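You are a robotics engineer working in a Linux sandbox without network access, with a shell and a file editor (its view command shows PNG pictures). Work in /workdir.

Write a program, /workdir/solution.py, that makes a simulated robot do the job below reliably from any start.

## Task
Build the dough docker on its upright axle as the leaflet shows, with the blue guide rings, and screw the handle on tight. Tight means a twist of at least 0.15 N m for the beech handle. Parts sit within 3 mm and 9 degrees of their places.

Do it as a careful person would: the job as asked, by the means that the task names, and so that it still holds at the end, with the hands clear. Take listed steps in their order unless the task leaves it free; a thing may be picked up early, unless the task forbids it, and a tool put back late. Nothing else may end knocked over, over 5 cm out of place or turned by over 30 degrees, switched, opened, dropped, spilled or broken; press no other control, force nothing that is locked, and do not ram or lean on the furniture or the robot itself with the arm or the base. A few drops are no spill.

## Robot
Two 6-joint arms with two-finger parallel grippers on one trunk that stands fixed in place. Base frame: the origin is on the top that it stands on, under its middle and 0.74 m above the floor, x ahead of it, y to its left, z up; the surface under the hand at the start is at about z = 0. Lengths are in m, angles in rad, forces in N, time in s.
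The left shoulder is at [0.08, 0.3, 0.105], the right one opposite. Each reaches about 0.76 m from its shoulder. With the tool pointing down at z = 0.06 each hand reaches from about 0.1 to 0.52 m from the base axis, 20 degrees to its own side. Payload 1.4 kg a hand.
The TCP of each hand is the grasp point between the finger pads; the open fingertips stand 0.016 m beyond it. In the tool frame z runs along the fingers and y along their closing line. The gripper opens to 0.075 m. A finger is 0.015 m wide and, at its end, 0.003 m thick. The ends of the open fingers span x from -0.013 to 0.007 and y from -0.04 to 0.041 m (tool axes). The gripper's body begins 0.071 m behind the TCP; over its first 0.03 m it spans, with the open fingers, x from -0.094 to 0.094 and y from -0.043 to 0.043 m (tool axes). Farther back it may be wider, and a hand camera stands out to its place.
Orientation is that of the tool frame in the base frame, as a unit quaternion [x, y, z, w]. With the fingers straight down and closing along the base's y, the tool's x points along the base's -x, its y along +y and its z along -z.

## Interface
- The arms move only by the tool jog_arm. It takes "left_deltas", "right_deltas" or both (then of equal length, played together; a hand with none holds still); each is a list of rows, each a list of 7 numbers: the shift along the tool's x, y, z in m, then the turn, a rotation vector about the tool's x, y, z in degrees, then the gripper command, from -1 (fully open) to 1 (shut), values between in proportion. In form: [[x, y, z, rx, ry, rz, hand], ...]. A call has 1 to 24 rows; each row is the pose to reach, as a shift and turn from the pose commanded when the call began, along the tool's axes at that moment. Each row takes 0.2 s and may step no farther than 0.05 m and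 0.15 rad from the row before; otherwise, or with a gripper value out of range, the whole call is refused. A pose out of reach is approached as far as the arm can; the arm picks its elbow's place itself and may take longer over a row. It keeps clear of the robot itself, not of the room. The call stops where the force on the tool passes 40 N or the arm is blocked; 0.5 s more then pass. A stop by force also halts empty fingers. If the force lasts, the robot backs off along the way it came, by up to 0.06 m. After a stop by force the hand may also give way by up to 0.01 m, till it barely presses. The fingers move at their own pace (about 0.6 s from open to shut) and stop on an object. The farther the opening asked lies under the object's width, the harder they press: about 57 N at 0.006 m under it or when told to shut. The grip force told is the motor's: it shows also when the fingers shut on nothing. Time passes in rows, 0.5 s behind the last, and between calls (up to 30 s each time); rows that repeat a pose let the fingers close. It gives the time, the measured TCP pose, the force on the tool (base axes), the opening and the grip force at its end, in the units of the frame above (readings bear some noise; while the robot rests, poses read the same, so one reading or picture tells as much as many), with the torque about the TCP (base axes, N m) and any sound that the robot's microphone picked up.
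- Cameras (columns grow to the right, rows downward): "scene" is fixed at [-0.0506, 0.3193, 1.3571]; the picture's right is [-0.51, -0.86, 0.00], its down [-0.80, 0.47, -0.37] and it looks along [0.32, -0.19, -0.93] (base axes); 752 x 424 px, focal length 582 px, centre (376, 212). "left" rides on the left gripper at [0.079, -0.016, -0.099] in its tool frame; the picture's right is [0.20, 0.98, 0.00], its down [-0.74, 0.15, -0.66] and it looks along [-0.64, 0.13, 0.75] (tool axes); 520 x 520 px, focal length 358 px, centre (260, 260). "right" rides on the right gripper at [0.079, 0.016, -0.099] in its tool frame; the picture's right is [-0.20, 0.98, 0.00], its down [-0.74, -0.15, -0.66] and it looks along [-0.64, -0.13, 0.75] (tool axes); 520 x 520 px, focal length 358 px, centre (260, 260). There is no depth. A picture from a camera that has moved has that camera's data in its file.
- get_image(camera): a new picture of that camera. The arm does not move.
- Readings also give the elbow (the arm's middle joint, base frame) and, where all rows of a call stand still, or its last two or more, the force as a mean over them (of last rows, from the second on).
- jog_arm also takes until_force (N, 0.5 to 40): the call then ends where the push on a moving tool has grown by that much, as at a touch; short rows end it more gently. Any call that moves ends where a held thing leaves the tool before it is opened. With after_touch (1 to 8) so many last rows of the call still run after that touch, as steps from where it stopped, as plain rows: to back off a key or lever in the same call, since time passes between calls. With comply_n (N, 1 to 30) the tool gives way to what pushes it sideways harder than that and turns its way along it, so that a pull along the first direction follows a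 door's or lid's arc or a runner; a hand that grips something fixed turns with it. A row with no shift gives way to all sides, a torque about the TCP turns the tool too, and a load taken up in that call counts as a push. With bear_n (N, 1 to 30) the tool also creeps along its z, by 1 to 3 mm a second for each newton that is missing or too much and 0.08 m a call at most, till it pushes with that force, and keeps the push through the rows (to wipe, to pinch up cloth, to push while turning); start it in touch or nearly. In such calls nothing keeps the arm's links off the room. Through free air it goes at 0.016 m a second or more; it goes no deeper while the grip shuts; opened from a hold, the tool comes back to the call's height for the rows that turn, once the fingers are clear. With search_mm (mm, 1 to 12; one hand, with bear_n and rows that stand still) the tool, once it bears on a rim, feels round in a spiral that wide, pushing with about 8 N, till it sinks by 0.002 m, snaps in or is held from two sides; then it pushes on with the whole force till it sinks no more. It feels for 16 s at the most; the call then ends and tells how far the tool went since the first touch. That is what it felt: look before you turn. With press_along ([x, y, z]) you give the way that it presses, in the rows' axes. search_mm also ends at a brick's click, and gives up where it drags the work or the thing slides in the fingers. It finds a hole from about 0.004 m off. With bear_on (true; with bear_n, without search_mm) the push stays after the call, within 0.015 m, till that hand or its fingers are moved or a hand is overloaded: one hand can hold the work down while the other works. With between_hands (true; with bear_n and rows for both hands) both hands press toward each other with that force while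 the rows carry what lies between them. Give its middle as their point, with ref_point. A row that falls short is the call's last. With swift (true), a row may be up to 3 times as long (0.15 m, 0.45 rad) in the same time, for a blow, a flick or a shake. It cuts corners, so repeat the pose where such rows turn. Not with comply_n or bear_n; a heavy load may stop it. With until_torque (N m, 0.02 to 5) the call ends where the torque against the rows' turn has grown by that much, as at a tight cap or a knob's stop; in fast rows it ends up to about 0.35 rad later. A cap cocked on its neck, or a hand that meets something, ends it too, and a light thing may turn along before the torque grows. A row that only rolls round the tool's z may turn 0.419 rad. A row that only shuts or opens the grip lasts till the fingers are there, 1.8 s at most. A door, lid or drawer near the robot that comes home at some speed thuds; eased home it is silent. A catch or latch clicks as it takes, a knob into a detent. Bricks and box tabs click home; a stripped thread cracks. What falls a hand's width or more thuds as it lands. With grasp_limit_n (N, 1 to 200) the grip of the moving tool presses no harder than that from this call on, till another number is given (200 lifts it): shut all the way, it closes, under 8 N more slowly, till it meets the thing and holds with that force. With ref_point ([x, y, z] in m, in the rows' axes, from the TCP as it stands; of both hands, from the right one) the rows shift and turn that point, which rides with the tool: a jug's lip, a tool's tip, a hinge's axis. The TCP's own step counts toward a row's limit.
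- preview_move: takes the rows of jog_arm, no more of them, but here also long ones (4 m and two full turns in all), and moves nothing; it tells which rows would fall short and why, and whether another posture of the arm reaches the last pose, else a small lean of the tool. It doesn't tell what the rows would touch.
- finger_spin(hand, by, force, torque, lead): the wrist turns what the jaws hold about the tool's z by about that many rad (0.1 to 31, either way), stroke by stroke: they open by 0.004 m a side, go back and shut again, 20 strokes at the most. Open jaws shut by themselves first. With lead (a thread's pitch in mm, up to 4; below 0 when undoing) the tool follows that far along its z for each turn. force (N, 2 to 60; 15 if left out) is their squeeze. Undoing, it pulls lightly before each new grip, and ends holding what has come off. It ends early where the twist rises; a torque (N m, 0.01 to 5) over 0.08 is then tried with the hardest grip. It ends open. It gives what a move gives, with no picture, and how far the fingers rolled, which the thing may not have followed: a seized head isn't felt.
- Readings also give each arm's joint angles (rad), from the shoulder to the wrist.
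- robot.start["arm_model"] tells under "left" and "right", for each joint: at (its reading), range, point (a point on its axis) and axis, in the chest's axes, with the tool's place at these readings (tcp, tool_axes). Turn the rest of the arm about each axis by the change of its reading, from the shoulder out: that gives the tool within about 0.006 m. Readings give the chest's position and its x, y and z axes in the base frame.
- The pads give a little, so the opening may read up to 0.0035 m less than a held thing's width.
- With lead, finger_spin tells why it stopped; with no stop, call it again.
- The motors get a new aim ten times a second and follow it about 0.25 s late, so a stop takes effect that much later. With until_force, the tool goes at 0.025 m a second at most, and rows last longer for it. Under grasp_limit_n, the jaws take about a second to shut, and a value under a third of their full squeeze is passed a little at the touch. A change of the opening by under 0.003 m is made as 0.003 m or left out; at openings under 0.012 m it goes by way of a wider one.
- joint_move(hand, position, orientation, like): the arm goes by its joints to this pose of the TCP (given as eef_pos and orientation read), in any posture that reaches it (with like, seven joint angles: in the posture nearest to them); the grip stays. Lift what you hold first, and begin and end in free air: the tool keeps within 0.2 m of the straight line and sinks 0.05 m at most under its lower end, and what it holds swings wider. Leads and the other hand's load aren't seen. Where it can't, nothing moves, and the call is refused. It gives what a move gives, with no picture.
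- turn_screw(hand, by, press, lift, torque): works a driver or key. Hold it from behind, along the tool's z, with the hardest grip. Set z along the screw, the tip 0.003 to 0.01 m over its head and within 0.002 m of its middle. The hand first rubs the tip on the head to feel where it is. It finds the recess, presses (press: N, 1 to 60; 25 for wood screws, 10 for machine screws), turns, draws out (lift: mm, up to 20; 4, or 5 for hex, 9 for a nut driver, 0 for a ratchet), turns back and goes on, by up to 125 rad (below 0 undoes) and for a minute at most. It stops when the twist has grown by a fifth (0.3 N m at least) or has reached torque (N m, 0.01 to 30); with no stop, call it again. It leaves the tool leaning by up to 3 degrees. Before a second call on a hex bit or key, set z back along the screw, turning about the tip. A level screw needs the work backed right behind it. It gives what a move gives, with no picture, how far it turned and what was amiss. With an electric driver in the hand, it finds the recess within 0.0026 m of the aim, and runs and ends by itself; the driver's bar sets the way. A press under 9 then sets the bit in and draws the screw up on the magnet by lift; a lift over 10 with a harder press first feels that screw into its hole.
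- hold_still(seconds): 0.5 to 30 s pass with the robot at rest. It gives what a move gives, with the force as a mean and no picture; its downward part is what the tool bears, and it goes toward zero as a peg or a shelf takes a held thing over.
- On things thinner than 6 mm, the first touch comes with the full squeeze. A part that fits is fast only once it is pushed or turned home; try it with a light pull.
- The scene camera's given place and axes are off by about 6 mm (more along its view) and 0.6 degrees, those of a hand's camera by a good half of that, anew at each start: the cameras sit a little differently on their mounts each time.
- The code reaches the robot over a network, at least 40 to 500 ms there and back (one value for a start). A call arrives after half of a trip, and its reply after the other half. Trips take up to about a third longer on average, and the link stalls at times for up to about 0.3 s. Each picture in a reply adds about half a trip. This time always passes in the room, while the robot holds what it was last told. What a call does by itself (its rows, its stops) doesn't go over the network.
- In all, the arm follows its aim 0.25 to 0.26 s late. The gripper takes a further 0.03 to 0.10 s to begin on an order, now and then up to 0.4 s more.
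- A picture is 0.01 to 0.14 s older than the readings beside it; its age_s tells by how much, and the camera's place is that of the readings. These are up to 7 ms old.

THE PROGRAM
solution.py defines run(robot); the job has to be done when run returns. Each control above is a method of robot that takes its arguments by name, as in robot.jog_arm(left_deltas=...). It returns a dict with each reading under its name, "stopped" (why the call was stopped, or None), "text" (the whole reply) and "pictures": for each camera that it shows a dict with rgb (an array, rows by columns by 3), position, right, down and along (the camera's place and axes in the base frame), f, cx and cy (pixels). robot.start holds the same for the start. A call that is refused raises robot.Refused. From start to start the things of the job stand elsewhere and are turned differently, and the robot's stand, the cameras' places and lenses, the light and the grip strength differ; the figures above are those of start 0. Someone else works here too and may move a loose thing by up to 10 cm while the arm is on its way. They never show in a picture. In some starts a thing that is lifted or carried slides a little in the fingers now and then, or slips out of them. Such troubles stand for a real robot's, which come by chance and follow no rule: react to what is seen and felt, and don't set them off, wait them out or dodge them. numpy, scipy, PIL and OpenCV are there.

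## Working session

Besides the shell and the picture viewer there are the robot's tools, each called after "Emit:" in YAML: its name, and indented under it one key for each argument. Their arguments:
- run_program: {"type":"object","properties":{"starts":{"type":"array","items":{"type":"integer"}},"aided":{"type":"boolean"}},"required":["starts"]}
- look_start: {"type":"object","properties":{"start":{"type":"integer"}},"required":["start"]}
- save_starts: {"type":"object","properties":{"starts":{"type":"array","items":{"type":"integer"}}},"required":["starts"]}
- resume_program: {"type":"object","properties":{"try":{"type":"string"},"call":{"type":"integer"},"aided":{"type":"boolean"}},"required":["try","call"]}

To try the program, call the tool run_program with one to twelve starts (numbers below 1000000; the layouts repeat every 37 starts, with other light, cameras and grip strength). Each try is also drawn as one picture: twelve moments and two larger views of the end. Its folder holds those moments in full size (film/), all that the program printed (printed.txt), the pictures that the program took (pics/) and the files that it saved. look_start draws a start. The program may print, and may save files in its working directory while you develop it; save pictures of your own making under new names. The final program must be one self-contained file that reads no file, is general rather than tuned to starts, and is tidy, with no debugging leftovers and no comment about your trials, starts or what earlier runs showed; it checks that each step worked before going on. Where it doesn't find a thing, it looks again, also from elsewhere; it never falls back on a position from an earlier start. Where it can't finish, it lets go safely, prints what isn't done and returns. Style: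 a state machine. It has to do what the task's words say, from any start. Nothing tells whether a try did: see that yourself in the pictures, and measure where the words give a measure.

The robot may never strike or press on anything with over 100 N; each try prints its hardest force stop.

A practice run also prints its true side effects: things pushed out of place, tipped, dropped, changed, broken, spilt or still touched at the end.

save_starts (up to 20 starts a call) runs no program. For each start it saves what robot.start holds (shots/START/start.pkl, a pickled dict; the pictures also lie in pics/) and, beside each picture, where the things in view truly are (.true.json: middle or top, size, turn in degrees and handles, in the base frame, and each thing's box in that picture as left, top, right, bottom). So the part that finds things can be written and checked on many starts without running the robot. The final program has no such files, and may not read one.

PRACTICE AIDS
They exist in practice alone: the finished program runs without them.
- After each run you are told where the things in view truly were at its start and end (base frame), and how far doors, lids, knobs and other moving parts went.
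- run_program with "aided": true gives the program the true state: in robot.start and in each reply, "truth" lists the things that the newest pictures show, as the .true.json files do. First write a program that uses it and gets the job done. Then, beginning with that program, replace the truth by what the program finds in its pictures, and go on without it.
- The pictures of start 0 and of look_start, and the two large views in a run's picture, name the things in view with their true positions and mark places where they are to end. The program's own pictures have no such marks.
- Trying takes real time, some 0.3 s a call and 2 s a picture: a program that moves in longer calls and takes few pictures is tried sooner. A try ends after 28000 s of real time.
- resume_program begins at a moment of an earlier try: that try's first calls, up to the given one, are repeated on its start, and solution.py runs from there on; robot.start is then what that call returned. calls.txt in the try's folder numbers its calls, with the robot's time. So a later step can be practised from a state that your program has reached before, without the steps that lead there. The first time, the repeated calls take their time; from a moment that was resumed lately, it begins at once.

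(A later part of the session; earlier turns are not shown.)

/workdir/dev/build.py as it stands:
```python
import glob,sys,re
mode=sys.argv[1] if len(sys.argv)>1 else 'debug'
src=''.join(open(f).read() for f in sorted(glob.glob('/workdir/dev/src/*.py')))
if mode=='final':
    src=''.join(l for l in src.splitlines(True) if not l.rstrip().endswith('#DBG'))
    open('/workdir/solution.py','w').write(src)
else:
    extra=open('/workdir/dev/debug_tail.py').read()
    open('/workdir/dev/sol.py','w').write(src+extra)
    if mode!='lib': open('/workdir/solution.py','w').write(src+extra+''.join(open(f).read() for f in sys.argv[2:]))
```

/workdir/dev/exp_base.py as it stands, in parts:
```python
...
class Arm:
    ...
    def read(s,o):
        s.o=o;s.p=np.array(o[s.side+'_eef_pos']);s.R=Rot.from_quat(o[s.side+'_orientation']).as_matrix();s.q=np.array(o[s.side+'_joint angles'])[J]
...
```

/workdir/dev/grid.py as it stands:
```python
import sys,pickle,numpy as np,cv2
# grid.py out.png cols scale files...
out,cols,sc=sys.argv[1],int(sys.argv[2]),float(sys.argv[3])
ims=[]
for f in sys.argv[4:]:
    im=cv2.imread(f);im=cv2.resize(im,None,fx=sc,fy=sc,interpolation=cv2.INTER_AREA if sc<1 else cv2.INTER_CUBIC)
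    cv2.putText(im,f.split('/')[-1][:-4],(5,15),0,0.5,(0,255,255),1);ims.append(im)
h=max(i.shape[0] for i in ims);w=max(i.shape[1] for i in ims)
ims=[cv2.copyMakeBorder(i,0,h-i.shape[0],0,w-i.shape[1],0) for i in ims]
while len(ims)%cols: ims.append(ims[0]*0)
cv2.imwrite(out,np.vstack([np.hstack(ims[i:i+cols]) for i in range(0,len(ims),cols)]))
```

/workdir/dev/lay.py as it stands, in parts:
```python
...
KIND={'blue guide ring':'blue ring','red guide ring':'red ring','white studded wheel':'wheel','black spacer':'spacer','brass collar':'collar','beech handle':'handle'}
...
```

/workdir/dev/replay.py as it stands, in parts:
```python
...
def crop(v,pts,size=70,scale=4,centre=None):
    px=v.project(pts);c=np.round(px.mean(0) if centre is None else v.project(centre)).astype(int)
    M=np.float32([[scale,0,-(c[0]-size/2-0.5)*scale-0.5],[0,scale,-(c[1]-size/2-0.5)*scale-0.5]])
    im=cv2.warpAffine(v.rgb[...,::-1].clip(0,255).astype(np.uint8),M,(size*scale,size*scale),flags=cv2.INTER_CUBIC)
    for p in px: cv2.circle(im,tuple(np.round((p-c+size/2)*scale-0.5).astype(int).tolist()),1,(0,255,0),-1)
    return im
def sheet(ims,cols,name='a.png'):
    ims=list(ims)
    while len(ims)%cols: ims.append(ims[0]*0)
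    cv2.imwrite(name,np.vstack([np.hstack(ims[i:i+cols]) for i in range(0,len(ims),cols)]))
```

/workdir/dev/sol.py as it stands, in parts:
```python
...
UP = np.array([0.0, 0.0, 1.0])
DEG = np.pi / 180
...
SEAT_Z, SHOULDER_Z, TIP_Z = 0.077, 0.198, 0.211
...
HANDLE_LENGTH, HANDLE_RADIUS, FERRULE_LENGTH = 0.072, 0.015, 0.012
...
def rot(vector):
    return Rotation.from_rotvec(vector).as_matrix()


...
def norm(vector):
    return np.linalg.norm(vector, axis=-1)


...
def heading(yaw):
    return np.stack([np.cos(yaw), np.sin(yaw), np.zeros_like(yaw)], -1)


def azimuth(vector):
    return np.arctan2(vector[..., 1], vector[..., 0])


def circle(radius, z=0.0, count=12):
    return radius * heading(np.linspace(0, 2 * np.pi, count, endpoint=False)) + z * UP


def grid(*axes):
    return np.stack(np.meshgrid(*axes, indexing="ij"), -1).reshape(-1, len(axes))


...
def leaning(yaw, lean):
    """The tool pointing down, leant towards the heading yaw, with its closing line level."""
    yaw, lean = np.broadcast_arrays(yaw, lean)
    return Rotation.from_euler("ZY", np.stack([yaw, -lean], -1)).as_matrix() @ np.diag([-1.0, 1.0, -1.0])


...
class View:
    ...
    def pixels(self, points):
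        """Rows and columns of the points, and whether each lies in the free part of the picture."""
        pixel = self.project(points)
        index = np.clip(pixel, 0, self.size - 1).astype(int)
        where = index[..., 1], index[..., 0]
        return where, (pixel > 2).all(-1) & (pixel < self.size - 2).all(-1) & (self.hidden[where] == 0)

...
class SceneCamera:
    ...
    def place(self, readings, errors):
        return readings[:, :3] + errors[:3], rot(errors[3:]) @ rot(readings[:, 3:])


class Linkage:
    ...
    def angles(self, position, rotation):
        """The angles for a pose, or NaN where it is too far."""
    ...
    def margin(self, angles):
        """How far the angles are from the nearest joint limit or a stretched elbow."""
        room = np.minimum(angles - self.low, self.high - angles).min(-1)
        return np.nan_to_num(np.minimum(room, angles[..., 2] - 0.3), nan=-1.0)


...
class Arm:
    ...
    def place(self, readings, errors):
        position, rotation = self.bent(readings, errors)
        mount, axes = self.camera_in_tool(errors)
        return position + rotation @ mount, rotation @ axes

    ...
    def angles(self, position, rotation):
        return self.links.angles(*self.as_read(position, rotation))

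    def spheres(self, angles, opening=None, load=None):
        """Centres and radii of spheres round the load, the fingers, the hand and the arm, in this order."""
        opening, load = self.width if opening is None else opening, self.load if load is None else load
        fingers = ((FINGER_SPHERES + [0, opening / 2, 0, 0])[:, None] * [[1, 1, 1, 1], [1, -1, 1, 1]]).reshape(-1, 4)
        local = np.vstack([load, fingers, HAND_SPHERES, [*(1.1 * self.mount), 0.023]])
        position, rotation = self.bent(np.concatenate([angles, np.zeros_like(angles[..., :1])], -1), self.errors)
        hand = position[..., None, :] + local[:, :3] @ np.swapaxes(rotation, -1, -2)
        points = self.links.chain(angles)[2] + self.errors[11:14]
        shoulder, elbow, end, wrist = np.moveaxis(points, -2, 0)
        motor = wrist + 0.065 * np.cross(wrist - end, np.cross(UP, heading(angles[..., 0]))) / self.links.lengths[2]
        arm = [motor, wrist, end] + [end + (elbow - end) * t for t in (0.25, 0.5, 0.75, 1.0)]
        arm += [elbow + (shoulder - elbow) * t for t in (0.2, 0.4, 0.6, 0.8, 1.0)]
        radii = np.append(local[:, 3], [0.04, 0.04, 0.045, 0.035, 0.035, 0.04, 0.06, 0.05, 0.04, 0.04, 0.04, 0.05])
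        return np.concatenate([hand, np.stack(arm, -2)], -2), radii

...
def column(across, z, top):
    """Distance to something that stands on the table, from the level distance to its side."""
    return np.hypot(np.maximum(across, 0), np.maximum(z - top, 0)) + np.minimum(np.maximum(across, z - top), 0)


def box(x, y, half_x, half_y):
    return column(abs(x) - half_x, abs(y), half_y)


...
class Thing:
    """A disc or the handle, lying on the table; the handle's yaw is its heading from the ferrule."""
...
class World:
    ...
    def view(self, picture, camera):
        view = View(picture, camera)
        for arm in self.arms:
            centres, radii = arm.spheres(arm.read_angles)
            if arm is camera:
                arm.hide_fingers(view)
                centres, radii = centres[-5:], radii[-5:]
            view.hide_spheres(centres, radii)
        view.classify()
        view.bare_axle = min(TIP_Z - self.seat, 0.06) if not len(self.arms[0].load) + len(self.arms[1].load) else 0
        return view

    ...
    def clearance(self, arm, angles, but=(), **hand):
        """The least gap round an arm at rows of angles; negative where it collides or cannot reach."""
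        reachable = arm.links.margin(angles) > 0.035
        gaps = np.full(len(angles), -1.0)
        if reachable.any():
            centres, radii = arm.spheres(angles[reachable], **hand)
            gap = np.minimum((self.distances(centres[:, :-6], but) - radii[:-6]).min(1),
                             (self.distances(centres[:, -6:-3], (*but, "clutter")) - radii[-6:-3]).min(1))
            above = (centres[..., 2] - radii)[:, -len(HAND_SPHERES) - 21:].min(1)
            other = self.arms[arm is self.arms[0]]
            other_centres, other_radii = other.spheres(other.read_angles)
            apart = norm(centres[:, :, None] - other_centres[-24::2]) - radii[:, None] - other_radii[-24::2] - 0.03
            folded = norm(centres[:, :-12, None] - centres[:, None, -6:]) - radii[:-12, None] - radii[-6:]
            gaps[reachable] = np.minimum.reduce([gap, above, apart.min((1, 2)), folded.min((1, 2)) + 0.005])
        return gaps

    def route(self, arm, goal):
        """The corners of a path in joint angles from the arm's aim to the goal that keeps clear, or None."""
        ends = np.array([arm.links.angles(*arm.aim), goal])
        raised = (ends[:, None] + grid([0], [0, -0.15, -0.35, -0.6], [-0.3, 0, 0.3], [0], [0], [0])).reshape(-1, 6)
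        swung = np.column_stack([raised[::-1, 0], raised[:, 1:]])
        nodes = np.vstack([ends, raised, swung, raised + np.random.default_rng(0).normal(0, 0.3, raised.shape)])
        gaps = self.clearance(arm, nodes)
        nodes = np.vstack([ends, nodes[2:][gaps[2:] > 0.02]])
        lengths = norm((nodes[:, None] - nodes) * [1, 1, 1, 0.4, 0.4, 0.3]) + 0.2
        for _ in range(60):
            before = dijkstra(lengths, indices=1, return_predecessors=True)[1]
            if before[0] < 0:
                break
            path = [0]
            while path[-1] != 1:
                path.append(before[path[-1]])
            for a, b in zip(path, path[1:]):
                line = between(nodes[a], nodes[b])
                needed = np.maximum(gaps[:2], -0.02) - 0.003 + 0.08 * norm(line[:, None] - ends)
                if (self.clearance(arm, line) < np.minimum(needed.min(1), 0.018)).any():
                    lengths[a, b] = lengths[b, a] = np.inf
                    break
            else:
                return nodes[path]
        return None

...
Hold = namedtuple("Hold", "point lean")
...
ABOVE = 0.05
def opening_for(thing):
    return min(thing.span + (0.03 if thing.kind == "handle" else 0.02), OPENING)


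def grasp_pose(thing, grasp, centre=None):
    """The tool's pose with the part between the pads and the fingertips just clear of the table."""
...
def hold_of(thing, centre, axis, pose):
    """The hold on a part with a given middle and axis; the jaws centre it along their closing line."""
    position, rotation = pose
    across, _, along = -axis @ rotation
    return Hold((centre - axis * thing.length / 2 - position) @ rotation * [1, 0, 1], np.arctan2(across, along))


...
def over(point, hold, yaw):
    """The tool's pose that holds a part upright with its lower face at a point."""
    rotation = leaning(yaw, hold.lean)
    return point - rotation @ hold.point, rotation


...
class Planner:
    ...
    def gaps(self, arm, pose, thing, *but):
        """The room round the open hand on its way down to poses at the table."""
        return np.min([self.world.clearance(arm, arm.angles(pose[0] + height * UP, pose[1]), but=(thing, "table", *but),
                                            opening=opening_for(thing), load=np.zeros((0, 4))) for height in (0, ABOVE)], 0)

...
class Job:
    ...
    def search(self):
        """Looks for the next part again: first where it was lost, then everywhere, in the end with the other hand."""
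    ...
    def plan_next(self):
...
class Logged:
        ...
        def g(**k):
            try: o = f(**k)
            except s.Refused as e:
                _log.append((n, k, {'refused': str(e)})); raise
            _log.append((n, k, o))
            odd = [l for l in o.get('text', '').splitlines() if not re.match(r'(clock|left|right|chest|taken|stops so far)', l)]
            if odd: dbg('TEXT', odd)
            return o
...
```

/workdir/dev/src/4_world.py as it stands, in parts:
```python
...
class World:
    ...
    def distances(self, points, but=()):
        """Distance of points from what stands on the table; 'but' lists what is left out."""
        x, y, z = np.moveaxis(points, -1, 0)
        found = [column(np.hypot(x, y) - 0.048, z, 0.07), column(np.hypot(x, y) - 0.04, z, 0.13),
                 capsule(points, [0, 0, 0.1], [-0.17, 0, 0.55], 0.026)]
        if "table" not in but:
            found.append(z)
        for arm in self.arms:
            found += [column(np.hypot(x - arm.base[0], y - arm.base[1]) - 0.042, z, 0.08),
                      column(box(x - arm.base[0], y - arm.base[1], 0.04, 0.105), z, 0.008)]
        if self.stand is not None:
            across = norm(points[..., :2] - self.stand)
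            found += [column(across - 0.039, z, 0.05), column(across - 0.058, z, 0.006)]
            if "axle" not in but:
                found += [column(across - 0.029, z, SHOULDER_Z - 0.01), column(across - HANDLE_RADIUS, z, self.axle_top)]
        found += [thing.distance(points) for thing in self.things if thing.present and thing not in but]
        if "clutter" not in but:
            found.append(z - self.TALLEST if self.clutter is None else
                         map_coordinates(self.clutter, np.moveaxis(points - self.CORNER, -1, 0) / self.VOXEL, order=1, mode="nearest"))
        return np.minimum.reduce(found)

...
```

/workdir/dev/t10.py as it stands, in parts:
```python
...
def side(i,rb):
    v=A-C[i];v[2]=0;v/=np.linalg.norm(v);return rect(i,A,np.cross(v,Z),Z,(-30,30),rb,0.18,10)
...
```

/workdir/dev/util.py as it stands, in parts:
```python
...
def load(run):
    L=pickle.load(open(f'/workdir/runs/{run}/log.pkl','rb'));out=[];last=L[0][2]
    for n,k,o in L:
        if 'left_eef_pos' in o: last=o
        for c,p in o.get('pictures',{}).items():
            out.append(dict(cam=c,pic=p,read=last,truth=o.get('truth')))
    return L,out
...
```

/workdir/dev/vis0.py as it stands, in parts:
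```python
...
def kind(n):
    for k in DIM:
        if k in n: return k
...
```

```bash
cd /workdir/dev; python - <<'EOF'
p='/workdir/dev/src/3_arm.py';s=open(p).read()
s=s.replace('''        """How far the angles are from the nearest joint limit or a stretched elbow."""
        room = np.minimum(angles - self.low, self.high - angles).min(-1)
        return np.nan_to_num(np.minimum(room, angles[..., 2] - 0.3), nan=-1.0)
''','''        """How far the angles are from the nearest joint limit, a stretched elbow or a wrist right over the foot."""
        room = np.minimum(angles - self.low, self.high - angles).min(-1)
        out = self.shoulder[0] + np.sin(np.cumsum(angles[..., 1:4], -1)) @ self.lengths
        return np.nan_to_num(np.minimum.reduce([room, angles[..., 2] - 0.3, (out - 0.04) / 0.2]), nan=-1.0)
''')
s=s.replace("[0.04, 0.04, 0.045, 0.035, 0.035, 0.04, 0.06, 0.05, 0.04, 0.04, 0.04, 0.05]","[0.04, 0.04, 0.045, 0.035, 0.035, 0.04, 0.06, 0.05, 0.045, 0.045, 0.047, 0.048]")
open(p,'w').write(s)
p='/workdir/dev/src/4_world.py';s=open(p).read()
s=s.replace('''        for arm in self.arms:
            found += [column(np.hypot(x - arm.base[0], y - arm.base[1]) - 0.042, z, 0.08),
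                      column(box(x - arm.base[0], y - arm.base[1], 0.04, 0.105), z, 0.008)]
''','''        found += [column(box(x - arm.base[0], y - arm.base[1], 0.046, 0.114), z, 0.062) for arm in self.arms]
''')
s=s.replace("folded.min((1, 2)) + 0.005]","folded.min((1, 2))]")
s=s.replace("for _ in range(60):","for _ in range(600):")
open(p,'w').write(s)
EOF
python build.py lib; cat > mock.py <<'EOF'
import pickle,sol
from sol import *
from lay import KIND
LAY=pickle.load(open('/workdir/dev/layouts.pkl','rb'))
class R: Refused=ValueError
def frame(T):
    ref={t['name']:t for t in LAY[0]+LAY[1]}
    for t in T:
        if t['name'].endswith('pot') or 'axle' in t['name'] or t['name'].startswith('round'):
            q=ref[t['name']];Rz=rot((t['yaw']-q['yaw'])*DEG*UP);return Rz,np.array(t['centre'])-Rz@q['centre']
def world(s):
    r=R();r.start=pickle.load(open(f'/workdir/shots/{s}/start.pkl','rb'));job=Job(r);w=job.world;T=LAY[s]
    Rz,o=frame(T);w.stand=(Rz@[0.355,0.03,0]+o)[:2];w.tip.xy=w.stand;w.stand_yaw=azimuth(Rz[:,0])
    for t in T:
        if t['name'] in KIND and 'red' not in t['name']: w.things.append(Thing(KIND[t['name']],np.array(t['centre'][:2]),(t['yaw'])*DEG))
    for c in ([0.435,0.32,0],[0.48,-0.18,0]): w.things.append(Thing('red ring',(Rz@c+o)[:2]))
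    cells=grid(np.arange(w.VOXELS[0]),np.arange(w.VOXELS[1]),[0])*w.VOXEL+w.CORNER;h=np.zeros(len(cells));loc=(cells-o)@Rz
    for t in LAY[0]+LAY[1]:
        if t['name'].endswith('pot') or t['name'].startswith('round'): h[norm(loc[:,:2]-t['centre'][:2])<t['size'][0]/2+0.004]=0.06
    lf=[t for t in T if t['name']=='dough docker leaflet'] or [dict(centre=Rz@[0.615,0.23,0]+o,yaw=-90+w.stand_yaw/DEG)]
    lf=lf[:1]+[dict(centre=Rz@[0.634,-0.65,0]+o,yaw=-90+w.stand_yaw/DEG)]
    for t in lf:
        l=(cells-t['centre'])@rot(t['yaw']*DEG*UP);h[(abs(l[:,0])<0.215)&(abs(l[:,1])<0.1)]=0.27
    w.clutter=(distance_transform_edt(np.arange(w.VOXELS[2])*w.VOXEL>=h.reshape(w.VOXELS[:2])[...,None])-0.8)*w.VOXEL
    for arm in w.arms:
        yaw=arm.mirror[1]*60*DEG;arm.read=arm.aim=(arm.base+0.2*heading(yaw)+0.33*UP,leaning(yaw,50*DEG));arm.read_angles=arm.links.angles(*arm.read)
    job.builder=min(w.arms,key=lambda arm:norm(w.stand-arm.base[:2])-0.08*arm.mirror[1])
    return job
EOF
cat > t29.py <<'EOF'
from mock import *
seen={}
for s in range(37):
    job=world(s);seen.setdefault(tuple(job.world.stand.round(3)),[]).append(s)
print(seen)
for xy,ss in seen.items():
    job=world(ss[0]);w=job.world;arm=job.builder;w.things=[]
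    middle=np.append(w.stand,TIP_Z+0.042);az=azimuth(middle-arm.base)
    print(xy,arm.side,round(norm(w.stand-arm.base[:2]),3))
    if norm(w.stand-arm.base[:2])>0.3: continue
    for lean in range(20,101,10):
        yaws=az+np.arange(120,-121,-5)*DEG
        A=arm.angles(*over(middle,Hold(np.array([0,0,0.004]),lean*DEG),yaws));g=w.clearance(arm,A,but=('axle',),opening=0.06)
        print(f'{lean:3d}',''.join('#' if x>0.0125 else '+' if x>0 else '-' if x>-1 else '.' for x in g))
EOF
python t29.py
```

```text
{(np.float64(0.355), np.float64(0.03)): [0, 1, 3, 4, 7, 9, 10, 11, 12, 14, 16, 18, 20, 25, 26, 27, 30, 34], (np.float64(0.255), np.float64(0.38)): [2], (np.float64(0.371), np.float64(-0.081)): [5], (np.float64(0.355), np.float64(-0.07)): [6, 8, 13, 22, 29, 33], (np.float64(0.305), np.float64(0.43)): [15], (np.float64(0.355), np.float64(0.13)): [17, 19, 28], (np.float64(0.355), np.float64(0.38)): [21], (np.float64(0.305), np.float64(0.48)): [23], (np.float64(0.355), np.float64(0.43)): [24, 35, 36], (np.float64(0.305), np.float64(-0.02)): [31], (np.float64(0.301), np.float64(-0.01)): [32]}
(np.float64(0.355), np.float64(0.03)) left 0.4
(np.float64(0.255), np.float64(0.38)) left 0.211
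 20 .................................................
 30 ..................#############..................
 40 ................#################................
 50 ...............###################...............
 60 ...............###################...............
 70 ................#################................
 80 .................###############.................
 90 ..................#####...#+++#..................
100 ...................####...+--#...................
(np.float64(0.371), np.float64(-0.081)) left 0.492
(np.float64(0.355), np.float64(-0.07)) left 0.473
(np.float64(0.305), np.float64(0.43)) left 0.277
 20 .................................................
 30 ................#################................
 40 ..............#####################..............
 50 .............#######################.............
 60 .............#######################.............
 70 .............#######################.............
 80 .............#######################.............
 90 ...............###################...............
100 ................#################................
(np.float64(0.355), np.float64(0.13)) left 0.341
(np.float64(0.355), np.float64(0.38)) left 0.306
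(np.float64(0.305), np.float64(0.48)) left 0.304
(np.float64(0.355), np.float64(0.43)) left 0.323
(np.float64(0.305), np.float64(-0.02)) left 0.403
(np.float64(0.301), np.float64(-0.01)) left 0.393
```

```bash
cd /workdir/dev; cat > t30.py <<'EOF'
from mock import *
import sys,time
for s in ([int(a) for a in sys.argv[1:]] or range(37)):
    job=world(s);w=job.world;log=[];t0=time.time();n=0
    while job.todo[0]!='screwing' and n<30:
        n+=1
        if not any(t.present and t.kind==job.todo[0] for t in w.things): job.todo.pop(0);continue
        p=job.plan_next()
        if p is None:
            log.append(f"NONE {job.todo[0]} {[((t.xy-w.stand).round(3).tolist(),round(norm(t.xy-job.builder.base[:2]),2)) for t in w.things if t.present and t.kind==job.todo[0]]}")
            [t for t in w.things if t.present and t.kind==job.todo[0]][0].present=False;job.todo.pop(0);continue
        p.thing.present=False
        if p.yaw is None:
            w.things.append(Thing(p.thing.kind,p.place[:2],p.thing.yaw+p.place[2]));log.append(f'{p.arm.side[0]}~{p.thing.kind[:3]}')
        else:
            w.seat+=p.thing.length;job.todo.pop(0)
            if p.arm is not job.builder or p.cost>-3 or p.thing.kind=='handle': log.append(f'{p.arm.side[0]}:{p.thing.kind[:3]}({p.cost:.0f}'+(f',{hold_of(p.thing,p.thing.centre,p.thing.axis,grasp_pose(p.thing,p.grasp)).lean/DEG:.0f})' if p.thing.kind=='handle' else ')'))
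    print(s,f'{time.time()-t0:.0f}s',' '.join(log),flush=True)
EOF
export OMP_NUM_THREADS=1; (python t30.py $(seq 0 18) > /tmp/a.txt &  python t30.py $(seq 19 36) > /tmp/b.txt; wait); cat /tmp/a.txt /tmp/b.txt
```

```text
0 1s r:spa(-3) r:han(-4,80)
1 1s l~han l:han(-6,80)
2 1s l~whe l:spa(-2) NONE wheel [([-0.107, -0.004], np.float64(0.12))] l:han(-6,90)
3 1s l:han(-2,95)
4 1s r:whe(-5) NONE spacer [([0.131, 0.222], np.float64(0.43))] NONE wheel [([0.08, 0.043], np.float64(0.44))] r:han(-6,80)
5 1s r:whe(-6) r:whe(-6) r:col(-1) r:han(-2,100)
6 1s r:whe(-6) r:han(-6,80)
7 1s l:spa(-2) NONE collar [([-0.224, 0.219], np.float64(0.09))] l:han(-3,110)
8 1s NONE spacer [([0.084, 0.001], np.float64(0.53))] r:whe(-6) r:han(-6,80)
9 1s NONE spacer [([0.13, 0.046], np.float64(0.48))] r:whe(-5) l~han l:han(-5,100)
10 1s l:blu(-2) l:han(-6,80)
11 1s NONE spacer [([0.138, 0.037], np.float64(0.49))] l:han(-1,60)
12 1s l:han(2,60)
13 1s r:whe(-6) NONE wheel [([0.084, 0.023], np.float64(0.51))] r:han(-3,110)
14 1s NONE wheel [([0.11, 0.001], np.float64(0.49))] NONE blue ring [([0.126, 0.112], np.float64(0.45))] r~han l:han(-6,80)
15 1s NONE spacer [([0.061, -0.0], np.float64(0.33))] l:col(-1) l:han(2,65)
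16 1s l:blu(-2) l:han(-4,75)
17 1s l:spa(-2) l~han l:han(-6,80)
18 1s l:whe(-3) l:han(-0,60)
19 1s NONE blue ring [([0.224, -0.019], np.float64(0.55))] l:han(-6,85)
20 1s l:whe(-3) NONE blue ring [([0.089, 0.045], np.float64(0.45))] r:col(-6) l:han(-5,95)
21 1s l~whe l:han(-1,110)
22 1s l:whe(-1) r:spa(-6) r:whe(-6) r:col(-4) r:han(-6,80)
23 1s l~whe l:han(-6,80)
24 1s NONE spacer [([0.076, 0.029], np.float64(0.4))] l:col(-1) l:han(-6,80)
25 1s NONE wheel [([0.118, 0.058], np.float64(0.46))] r:col(-4) r:han(-5,100)
26 1s r:spa(-2) r~han l:han(-5,100)
27 1s r:whe(-6) r:blu(-2) l:han(-4,95)
28 1s l:han(-4,70)
29 1s NONE wheel [([0.114, 0.043], np.float64(0.52))] l:han(-6,85)
30 1s NONE blue ring [([0.098, 0.009], np.float64(0.47))] l:han(-4,110)
31 1s NONE wheel [([0.098, 0.03], np.float64(0.45))] l:col(-2) r~han l:han(-6,80)
32 1s l:spa(-2) l:spa(-2) l~whe l:col(-2) l~han NONE handle [([-0.141, 0.64], np.float64(0.34))]
33 1s r:whe(-6) NONE collar [([0.218, -0.029], np.float64(0.65))] r:han(-6,90)
34 1s r:spa(-6) r:whe(-5) l:han(-5,105)
35 1s NONE spacer [([0.015, 0.066], np.float64(0.37))] l~han l:han(-6,80)
36 1s l:han(-3,100)
```

```bash
cd /workdir/dev; ls ../runs/016_start28/pics/*_left.png | head -12 | xargs -n1 basename | tr '\n' ' '; rm -f a.png; python grid.py a.png 4 0.75 $(ls ../runs/016_start7/pics/*_right.png | sed -n '2,5p') $(ls ../runs/016_start32/pics/*_left.png | sed -n '2,5p')
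```

```text
000_left.png 011_left.png 014_left.png 018_left.png 022_left.png 027_left.png 030_left.png 033_left.png 035_left.png 039_left.png 043_left.png 046_left.png 
```

View /workdir/dev/a.png

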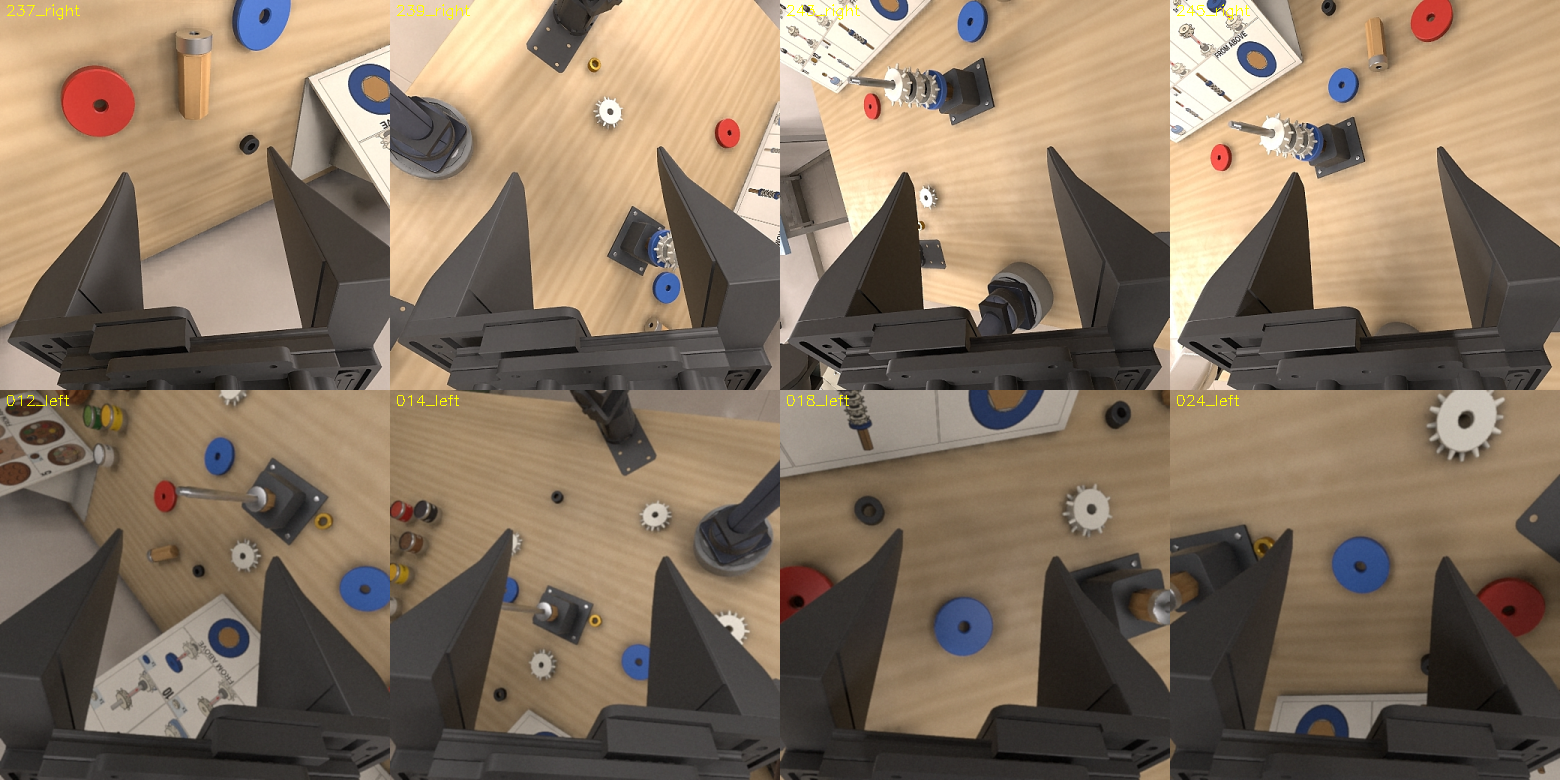

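```bash
cd /workdir/dev; python - <<'EOF'
s=open('mock.py').read()
s=s.replace("def world(s):","def world(s,tent=True):")
s=s.replace("h[(abs(l[:,0])<0.215)&(abs(l[:,1])<0.1)]=0.27","m=(abs(l[:,0])<0.215)&(abs(l[:,1])<0.1);h[m]=np.minimum((l[m,1]+0.1)/0.364+0.01,0.27) if tent else 0.27")
open('mock.py','w').write(s)
p='/workdir/dev/src/4_world.py';s=open(p).read()
s=s.replace('''            found += [column(across - 0.039, z, 0.05), column(across - 0.058, z, 0.006)]
            if "axle" not in but:
                found += [column(across - 0.029, z, SHOULDER_Z - 0.01), column(across - HANDLE_RADIUS, z, self.axle_top)]
''','''            along, aside, _ = np.moveaxis((points - np.append(self.stand, 0)) @ rot(self.stand_yaw * UP), -1, 0)
            found += [column(box(along, aside, 0.041, 0.041), z, 0.006), column(box(along, aside, 0.025, 0.025), z, 0.05),
                      column(across - 0.017, z, SEAT_Z)]
            if "axle" not in but:
                found += [column(across - 0.029, z, self.seat if self.seat > SEAT_Z else 0),
                          column(across - (0.008 if self.axle_top == TIP_Z else HANDLE_RADIUS), z, self.axle_top)]
''')
open(p,'w').write(s)
EOF
python build.py lib; cat > t31.py <<'EOF'
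from mock import *
import sys,time
G=grid(np.arange(0,360,8),[-24,-15,0,15,24,30,33,36,39,42,45],[0])*DEG
def best(job,t,arm):
    pose=grasp_pose(t,G);g=job.planner.gaps(arm,pose,t);k=g.argmax();return g[k],G[k]/DEG,pose[0][k],pose[1][k]
def why(w,arm,t,p,r):
    out=[]
    for h in (0,ABOVE):
        c,rad=arm.spheres(arm.angles(p+h*UP,r)[None],opening=opening_for(t),load=np.zeros((0,4)));c=c[0]
        base=('table','clutter','axle',*w.things)
        for name,but in (('fixed',base),('clutter',(base[0],*base[2:])),('axle',(*base[:2],*base[3:])),('things',(*base[:3],t))):
            d=w.distances(c[:-6],but)-rad[:-6];out.append((round(d.min()*1e3),name,int(d.argmin())))
    return min(out)
for s in [int(a) for a in sys.argv[1:]]:
    jobs=[world(s,False),world(s)]
    for i,t in enumerate(jobs[0].world.things):
        if t.kind in('red ring','handle'): continue
        res=[]
        for job,seat in ((jobs[0],0.188),(jobs[1],0.188),(jobs[1],SEAT_Z)):
            job.world.seat=seat;t=job.world.things[i];b=[best(job,t,a) for a in job.world.arms];k=int(b[1][0]>b[0][0])
            if not res and b[k][0]>0.006: break
            res.append(f"{'lr'[k]}{b[k][0]*1e3:.0f} {b[k][1][:2].round().astype(int).tolist()}"+(str(why(job.world,job.world.arms[k],t,*b[k][2:])) if -1<b[k][0]<0.006 else ''))
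        if res: print(s,t.kind,(t.xy-job.world.stand).round(3),' | '.join(res),flush=True)
EOF
export OMP_NUM_THREADS=1; (python t31.py $(seq 0 18) > /tmp/a.txt &  python t31.py $(seq 19 36) > /tmp/b.txt; wait); cat /tmp/a.txt /tmp/b.txt
```

```text
2 wheel [-0.107 -0.004] l-2 [160, 15](4, 'axle', 22) | l-2 [160, 15](4, 'axle', 22) | l-2 [160, 15](17, 'axle', 28)
4 spacer [0.131 0.222] l-2 [0, 45](-2, 'clutter', 12) | l15 [0, 39] | l15 [0, 39]
4 wheel [0.08  0.043] l1 [208, 24](1, 'axle', 30) | l12 [200, 15] | l17 [272, 24]
5 collar [0.173 0.079] r-3 [264, 45](-3, 'things', 28) | r14 [256, 42] | r14 [256, 42]
9 spacer [0.13  0.046] l-6 [0, 45](-6, 'clutter', 12) | l11 [352, 42] | l11 [352, 42]
10 blue ring [0.134 0.019] r5 [224, 45](5, 'clutter', 13) | l14 [152, 42] | l16 [216, 36]
11 spacer [0.138 0.037] l-9 [64, -24](-9, 'clutter', 28) | l3 [176, 39](3, 'clutter', 2) | r8 [192, 36]
13 wheel [0.084 0.023] r3 [56, -15](3, 'axle', 1) | r6 [72, -15] | l12 [112, 24]
14 blue ring [0.126 0.112] l1 [352, 45](1, 'clutter', 13) | l19 [352, 39] | l19 [352, 39]
14 wheel [0.11  0.001] l0 [104, 45](0, 'clutter', 13) | l8 [8, 45] | r16 [96, 39]
15 spacer [ 0.061 -0.   ] l-4 [288, 0](-4, 'axle', 1) | l-2 [24, 0](-2, 'axle', 0) | l5 [0, 15](5, 'axle', 26)
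16 blue ring [0.101 0.043] l5 [112, 45](5, 'axle', 14) | l13 [104, 36] | l23 [120, 33]
19 blue ring [ 0.224 -0.019] l-30 [0, 36](-30, 'clutter', 19) | l-23 [8, 45](-23, 'clutter', 22) | l-23 [8, 45](-23, 'clutter', 22)
20 blue ring [0.089 0.045] l2 [336, 36](2, 'clutter', 12) | l11 [80, 15] | l23 [352, 24]
24 collar [0.112 0.072] l2 [0, 42](2, 'axle', 31) | l18 [352, 36] | l18 [352, 36]
25 wheel [0.118 0.058] l2 [232, 42](2, 'axle', 28) | l17 [224, 39] | l20 [224, 39]
26 spacer [ 0.148 -0.03 ] r5 [336, 45](5, 'clutter', 21) | r15 [336, 36] | r15 [336, 36]
27 blue ring [ 0.148 -0.028] r3 [272, 45](3, 'clutter', 21) | r19 [256, 36] | r19 [256, 36]
30 blue ring [0.098 0.009] l-7 [8, 42](-7, 'axle', 14) | r7 [144, 24] | l14 [16, 33]
31 wheel [0.098 0.03 ] r5 [144, -15](5, 'axle', 8) | r13 [104, 15] | l22 [352, 30]
33 collar [ 0.218 -0.029] r-22 [288, 45](-22, 'clutter', 12) | r-8 [280, 45](-8, 'clutter', 10) | r-8 [280, 45](-8, 'clutter', 10)
```

```bash
cd /workdir/runs; python - <<'EOF'
import re,glob,numpy as np
for d in sorted(glob.glob('016*')):
    rows=[];kind=None;out=[]
    for l in open(d+'/out.txt'):
        m=re.search(r"== \w+ \['(.*)'\]",l)
        if m: kind=m.group(1)
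        if 'in hand' in l:
            v=[float(x) for x in re.findall(r'-?\d+\.?\d*',l.split('in hand')[1])];rows.append(v)
        if ' tip [' in l and l.count('  tip'): tip=l.split('tip')[1].strip()
        if ' peck' in l: out.append('p')
        if ' seat' in l or '== SCREW' in l:
            if len(rows)>=2:
                a,b=rows[-2:];print(d[9:],kind[:3],f'pred {a[0]:.1f} {a[2]:.1f} {a[3]:.0f} | d1 {a[4]-a[0]:+.1f} {a[6]-a[2]:+.1f} {a[7]-a[3]:+.0f} q{a[8]:.2f} | d2 {b[4]-a[0]:+.1f} {b[6]-a[2]:+.1f} {b[7]-a[3]:+.0f} q{b[8]:.2f}',len(out),l.split('seat')[-1].strip()[:26])
            rows=[];out=[]
EOF
```

```text
1 blu pred 5.4 17.0 33 | d1 +0.4 -0.3 +0 q0.89 | d2 +0.6 -0.4 +0 q0.88 1 [-1.6 -0.1  1.9] 0.9444
1 whe pred 8.0 15.5 33 | d1 -0.8 +0.8 -1 q0.77 | d2 -0.2 +0.6 -0 q0.76 1 [-0.4 -1.   0.7] 0.6548
1 spa pred 10.0 20.1 36 | d1 +0.5 +1.1 -1 q0.93 | d2 +0.4 +1.3 -0 q0.92 1 [-1.2  0.2  2.5] 0.8889
1 whe pred 5.5 16.8 33 | d1 -1.0 +1.2 -1 q0.61 | d2 -1.4 +1.3 -2 q0.68 1 [-0.2 -0.2  0.2] 0.7143
1 spa pred 6.7 17.9 33 | d1 +0.2 +0.4 -0 q0.85 | d2 +0.2 +0.5 -0 q0.82 1 [-0.8  0.7  1.5] 0.8611
1 whe pred 7.5 16.2 33 | d1 -1.2 +1.4 -1 q0.70 | d2 -2.0 +1.8 -2 q0.62 1 [ 0.8  1.  -0.3] 0.7143
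1 spa pred 7.7 16.2 42 | d1 -0.3 +1.0 -0 q0.78 | d2 -0.1 +0.7 -0 q0.81 1 [-0.9 -0.2  1.9] 0.9028
1 whe pred 8.5 16.7 33 | d1 -1.1 +0.8 -0 q0.75 | d2 -1.1 +1.2 +0 q0.65 1 [ 0.3 -0.2 -0.3] 0.7262
1 blu pred 6.9 18.1 33 | d1 +0.5 -0.6 +1 q0.96 | d2 +0.8 -1.0 +1 q0.92 1 [-0.6  0.5  0.1] 0.9583
1 col pred 8.0 16.4 45 | d1 -1.4 +3.1 +1 q0.81 | d2 -0.5 +1.2 -1 q0.75 1 [-0.3 -0.1  1.1] 0.8889
1 scr pred 42.6 11.6 80 | d1 -4.0 +6.0 -3 q0.26 | d2 -7.2 +9.3 -10 q0.31 2 [403] == SCREW ['screwing'
15 blu pred 6.3 17.8 33 | d1 +0.5 -0.1 +0 q0.88 | d2 +0.3 +0.2 +0 q0.89 1 [ 1.  -0.3  1.5] 0.9306
15 whe pred 7.9 16.3 33 | d1 -1.8 +1.9 -0 q0.63 | d2 +1.8 -2.6 +0 q0.44 1 [0.3 0.7 0.7] 0.7262
15 spa pred 5.9 16.0 33 | d1 +0.2 +0.2 +0 q0.78 | d2 -0.3 +0.9 +0 q0.78 1 [-0.9 -0.2  1.6] 0.8750
15 whe pred 7.5 16.8 30 | d1 -0.9 +0.4 -0 q0.69 | d2 -2.0 +1.1 -3 q0.58 1 [ 0.8 -0.5  0.2] 0.6786
15 spa pred 6.9 16.4 33 | d1 +0.4 +0.6 -0 q0.76 | d2 +0.1 +1.0 -0 q0.78 1 [-0.3 -1.2  0.7] 0.8472
15 whe pred 8.9 18.7 32 | d1 -1.3 +1.6 -1 q0.63 | d2 +0.3 -1.1 -2 q0.55 1 [ 0.5 -0.1  0.1] 0.6310
21 blu pred 6.2 17.3 33 | d1 +0.2 -0.1 +0 q0.83 | d2 +0.0 +0.3 +0 q0.75 1 [1.8 0.3 0.8] 0.9167
21 whe pred 7.5 16.5 33 | d1 +2.3 -3.5 +1 q0.52 | d2 +1.6 -3.9 -4 q0.23 1 [2.  0.5 0.2] 0.6429
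21 spa pred 6.5 16.9 33 | d1 -1.1 +0.8 -1 q0.78 | d2 -1.0 +0.6 +0 q0.78 1 [0.7 0.7 1.1] 0.8611
21 whe pred 6.6 16.2 33 | d1 -2.7 +3.0 -1 q0.70 | d2 -1.8 +0.9 -2 q0.51 1 [ 1.6  0.1 -0.1] 0.6071
21 spa pred 6.5 16.4 33 | d1 +0.0 +0.6 -0 q0.82 | d2 +0.1 +0.4 +0 q0.83 1 [0.5 0.3 0.6] 0.8889
21 whe pred 6.9 15.6 33 | d1 -2.4 +1.4 -0 q0.65 | d2 -3.7 +2.3 -4 q0.46 1 [ 1.   0.6 -0.4] 0.5833
21 spa pred 5.5 17.2 33 | d1 -0.1 +0.6 -0 q0.82 | d2 -0.1 +0.7 -1 q0.81 1 [0.8 0.1 0.3] 0.8750
24 blu pred 5.8 16.6 33 | d1 -0.9 +0.2 -0 q0.86 | d2 -0.8 +0.3 +0 q0.89 1 [-1.1  0.6  1.4] 0.9444
24 whe pred 7.5 16.7 33 | d1 -0.6 -0.2 +0 q0.68 | d2 +0.9 -2.4 -2 q0.39 1 [0.  0.3 0.5] 0.7024
24 spa pred 6.4 16.8 33 | d1 -0.4 +0.8 -0 q0.83 | d2 -0.1 +0.4 +0 q0.83 1 [-1.2 -1.   1.2] 0.8750
24 whe pred 7.6 16.4 33 | d1 +0.5 -0.9 -0 q0.52 | d2 +0.1 -0.9 -2 q0.44 1 [-0.3 -0.5 -0.2] 0.6190
24 spa pred 7.0 18.1 33 | d1 -0.4 +3.3 +5 q0.68 | d2 +0.0 +0.7 -0 q0.82 1 [-1.8  0.6  1. ] 0.8750
24 whe pred 5.9 17.4 33 | d1 +0.8 -1.7 +0 q0.67 | d2 +1.5 -2.8 -2 q0.37 1 [-0.5 -0.6 -0.4] 0.6310
28 blu pred 5.7 16.5 33 | d1 +0.7 -1.2 +1 q0.90 | d2 +0.9 -1.3 +1 q0.89 1 [-0.9  0.4  0.8] 0.7778
28 whe pred 7.4 17.0 33 | d1 -1.6 +1.4 -0 q0.77 | d2 -2.6 +2.7 -0 q0.46 1 [ 0.1 -0.5 -0.3] 0.6786
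28 spa pred 6.1 17.8 33 | d1 -0.2 +0.8 -0 q0.81 | d2 -0.3 +0.9 -0 q0.85 1 [-1.2 -0.5  1.4] 0.8611
28 whe pred 10.6 20.4 33 | d1 -0.2 +1.2 -0 q0.82 | d2 -0.7 +2.1 -0 q0.56 1 [-0.3 -0.7 -0.9] 0.6905
28 spa pred 7.1 16.9 36 | d1 -0.7 +0.5 -0 q0.83 | d2 -0.7 +0.5 +0 q0.85 1 [-1.4  0.5  0.8] 0.8750
28 whe pred 8.2 16.5 33 | d1 -1.2 +1.2 -0 q0.79 | d2 -1.5 +1.7 +0 q0.48 1 [-0.4 -0.2 -1. ] 0.7143
28 spa pred 7.1 19.7 33 | d1 +0.2 +0.9 -1 q0.86 | d2 +0.2 +0.9 -0 q0.85 1 [-1.  -0.2  0.6] 0.8889
28 whe pred 6.8 16.3 33 | d1 -1.3 +1.6 -1 q0.77 | d2 -3.2 +3.2 -3 q0.55 1 [ 0.4  0.6 -1.1] 0.7024
28 blu pred 6.0 16.8 33 | d1 +0.1 +0.1 +0 q0.89 | d2 +0.3 -0.1 +0 q0.97 1 [-0.1  0.8 -0.3] 0.9583
28 col pred 6.2 17.1 32 | d1 -0.1 +0.8 -0 q0.76 | d2 -0.2 +0.9 -0 q0.78 1 [-0.8 -0.5 -0.3] 0.9028
28 scr pred 43.1 11.1 80 | d1 -2.6 +4.7 -4 q0.55 | d2 +0.1 -0.4 -1 q0.57 2 [411] == SCREW ['screwing'
3 blu pred 8.6 17.4 33 | d1 -1.5 -0.1 -0 q0.90 | d2 -1.5 -0.2 -0 q0.86 1 [-0.9  0.   1.6] 0.9444
3 whe pred 8.4 16.7 33 | d1 -1.2 +1.1 -0 q0.60 | d2 -1.4 +1.3 -2 q0.51 1 [ 0.1 -0.1  0.6] 0.6667
3 spa pred 5.2 16.7 33 | d1 +0.0 +0.2 +0 q0.74 | d2 -0.1 +0.3 -0 q0.69 1 [-1.6 -0.5  1.2] 0.8750
3 whe pred 9.7 14.7 39 | d1 -2.4 +2.6 -1 q0.67 | d2 -2.0 +2.7 +0 q0.36 1 [-0.7 -0.4  0.6] 0.6786
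3 spa pred 6.9 18.1 32 | d1 -0.6 +0.4 -0 q0.76 | d2 -0.6 +0.2 -0 q0.76 1 [-0.5  0.6  0.8] 0.8750
32 blu pred 6.7 16.6 33 | d1 -1.1 +0.6 -0 q0.96 | d2 -0.7 -0.3 -0 q0.89 1 [-2.2  0.9  1.8] 0.8056
32 whe pred 9.2 16.9 33 | d1 -0.1 +1.4 -3 q0.48 | d2 +1.2 -0.4 -2 q0.63 1 [-1.3  0.5  1. ] 0.7143
32 spa pred 8.1 18.6 33 | d1 +0.2 +0.0 -1 q0.81 | d2 +0.0 +0.2 -1 q0.85 1 [-0.8  0.9 -0. ] 0.7083
32 whe pred 8.4 16.1 36 | d1 -1.5 +1.4 -1 q0.67 | d2 -1.6 +1.4 -1 q0.58 1 [-0.9  1.3  0.8] 0.7143
32 spa pred 7.7 18.2 33 | d1 +0.7 +0.2 -1 q0.78 | d2 +0.6 +0.4 -0 q0.82 1 [-1.6  0.9  0.7] 0.8333
36 blu pred 4.4 16.6 33 | d1 +0.4 +0.4 +0 q0.79 | d2 +0.1 +1.0 +0 q0.86 1 [-1.  -0.3  2.3] 0.9306
36 whe pred 6.6 17.8 33 | d1 -2.9 +3.2 -0 q0.81 | d2 -3.0 +2.9 -3 q0.43 1 [-0.2  0.1  3.5] 0.6905
36 spa pred 6.4 17.9 33 | d1 -0.4 +0.9 -1 q0.79 | d2 -0.3 +0.7 -1 q0.81 1 [-0.4 -0.6  2.5] 0.8611
36 whe pred 7.1 16.8 33 | d1 -2.8 +2.8 -1 q0.62 | d2 +1.9 -3.9 -3 q0.35 1 [ 0.3 -0.5  1.4] 0.6429
36 spa pred 5.0 16.8 33 | d1 +0.2 +0.5 -1 q0.74 | d2 +0.0 +0.8 -0 q0.76 1 [-1.1 -0.6  1.8] 0.8611
36 whe pred 7.4 16.6 33 | d1 -3.2 +3.3 -1 q0.60 | d2 -3.7 +3.2 -3 q0.38 1 [-0.8  0.5  1.5] 0.6071
36 spa pred 7.3 15.7 36 | d1 +0.4 +0.2 +0 q0.72 | d2 +0.4 +0.3 -0 q0.74 1 [-0.4 -0.5  1.3] 0.8194
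36 whe pred 6.7 16.7 33 | d1 -2.0 +1.9 -2 q0.49 | d2 -2.6 +2.2 -3 q0.49 1 [-0.4 -0.6  0.7] 0.6071
36 blu pred 5.7 17.1 30 | d1 -0.5 +0.1 +0 q0.83 | d2 -0.6 +0.3 +1 q0.85 1 [-1.4 -0.4  0.4] 0.9583
36 col pred 6.4 17.3 33 | d1 -0.7 -0.1 +1 q0.76 | d2 -0.6 -0.1 +0 q0.78 1 [-0.6 -0.2 -0.1] 0.8611
7 blu pred 7.1 16.6 33 | d1 -0.8 +0.0 -0 q0.94 | d2 -0.5 -0.4 +0 q0.99 1 [-0.1  0.4  1.5] 0.9306
7 whe pred 7.5 16.5 33 | d1 -1.4 +1.5 -1 q0.80 | d2 -0.7 +0.9 -0 q0.40 1 [-0.2  0.5  0.2] 0.6786
7 spa pred 8.2 17.5 33 | d1 -1.1 +0.7 -0 q0.81 | d2 -1.4 +1.0 -1 q0.83 1 [-0.7  0.6  0.6] 0.8472
7 whe pred 7.8 16.3 33 | d1 -3.6 +3.6 -1 q0.56 | d2 -2.2 +2.7 -0 q0.46 1 [0.1 0.3 0.2] 0.6548
7 spa pred 6.3 17.7 33 | d1 +0.1 +0.2 -0 q0.76 | d2 -0.4 +0.9 -0 q0.78 1 [-0.6  0.5  0.8] 0.8750
7 whe pred 8.2 16.7 33 | d1 -3.6 +3.4 -2 q0.70 | d2 -2.2 +2.1 -0 q0.38 1 [-0.5 -0.6 -0.2] 0.6905
```

```bash
cd /workdir/dev; python snap.py 016_start28 39; cat > t32.py <<'EOF'
import snap,sol,sys
from sol import *
from replay import crop,sheet
job,state=snap.load('state.pkl',sol.__dict__,None);w=job.world
c=np.append(w.tip.xy,0)
def sq(hx,hy,z,n=12):
    t=np.linspace(-1,1,n);o=np.ones(n)
    return np.vstack([np.column_stack([a*hx,b*hy,z*o]) for a,b in ((t,o),(t,-o),(o,t),(-o,t))])
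pts=c+np.vstack([sq(0.04,0.04,0.005),sq(0.025,0.025,0.05,8),circle(0.015,0.064),circle(0.012,0.077)])
ims=[]
for v in w.views:
    if v.camera is not w.scene and v.pixels(pts)[1].mean()>0.9: ims.append(crop(v,pts,size=180,scale=2))
sheet(ims[:8],4)
EOF
rm -f a.png; python t32.py
```

```text
state CHOOSE after call 39 ['blue ring', 'wheel', 'spacer', 'wheel', 'spacer', 'wheel', 'spacer', 'wheel', 'blue ring', 'collar', 'handle', 'screwing']
```

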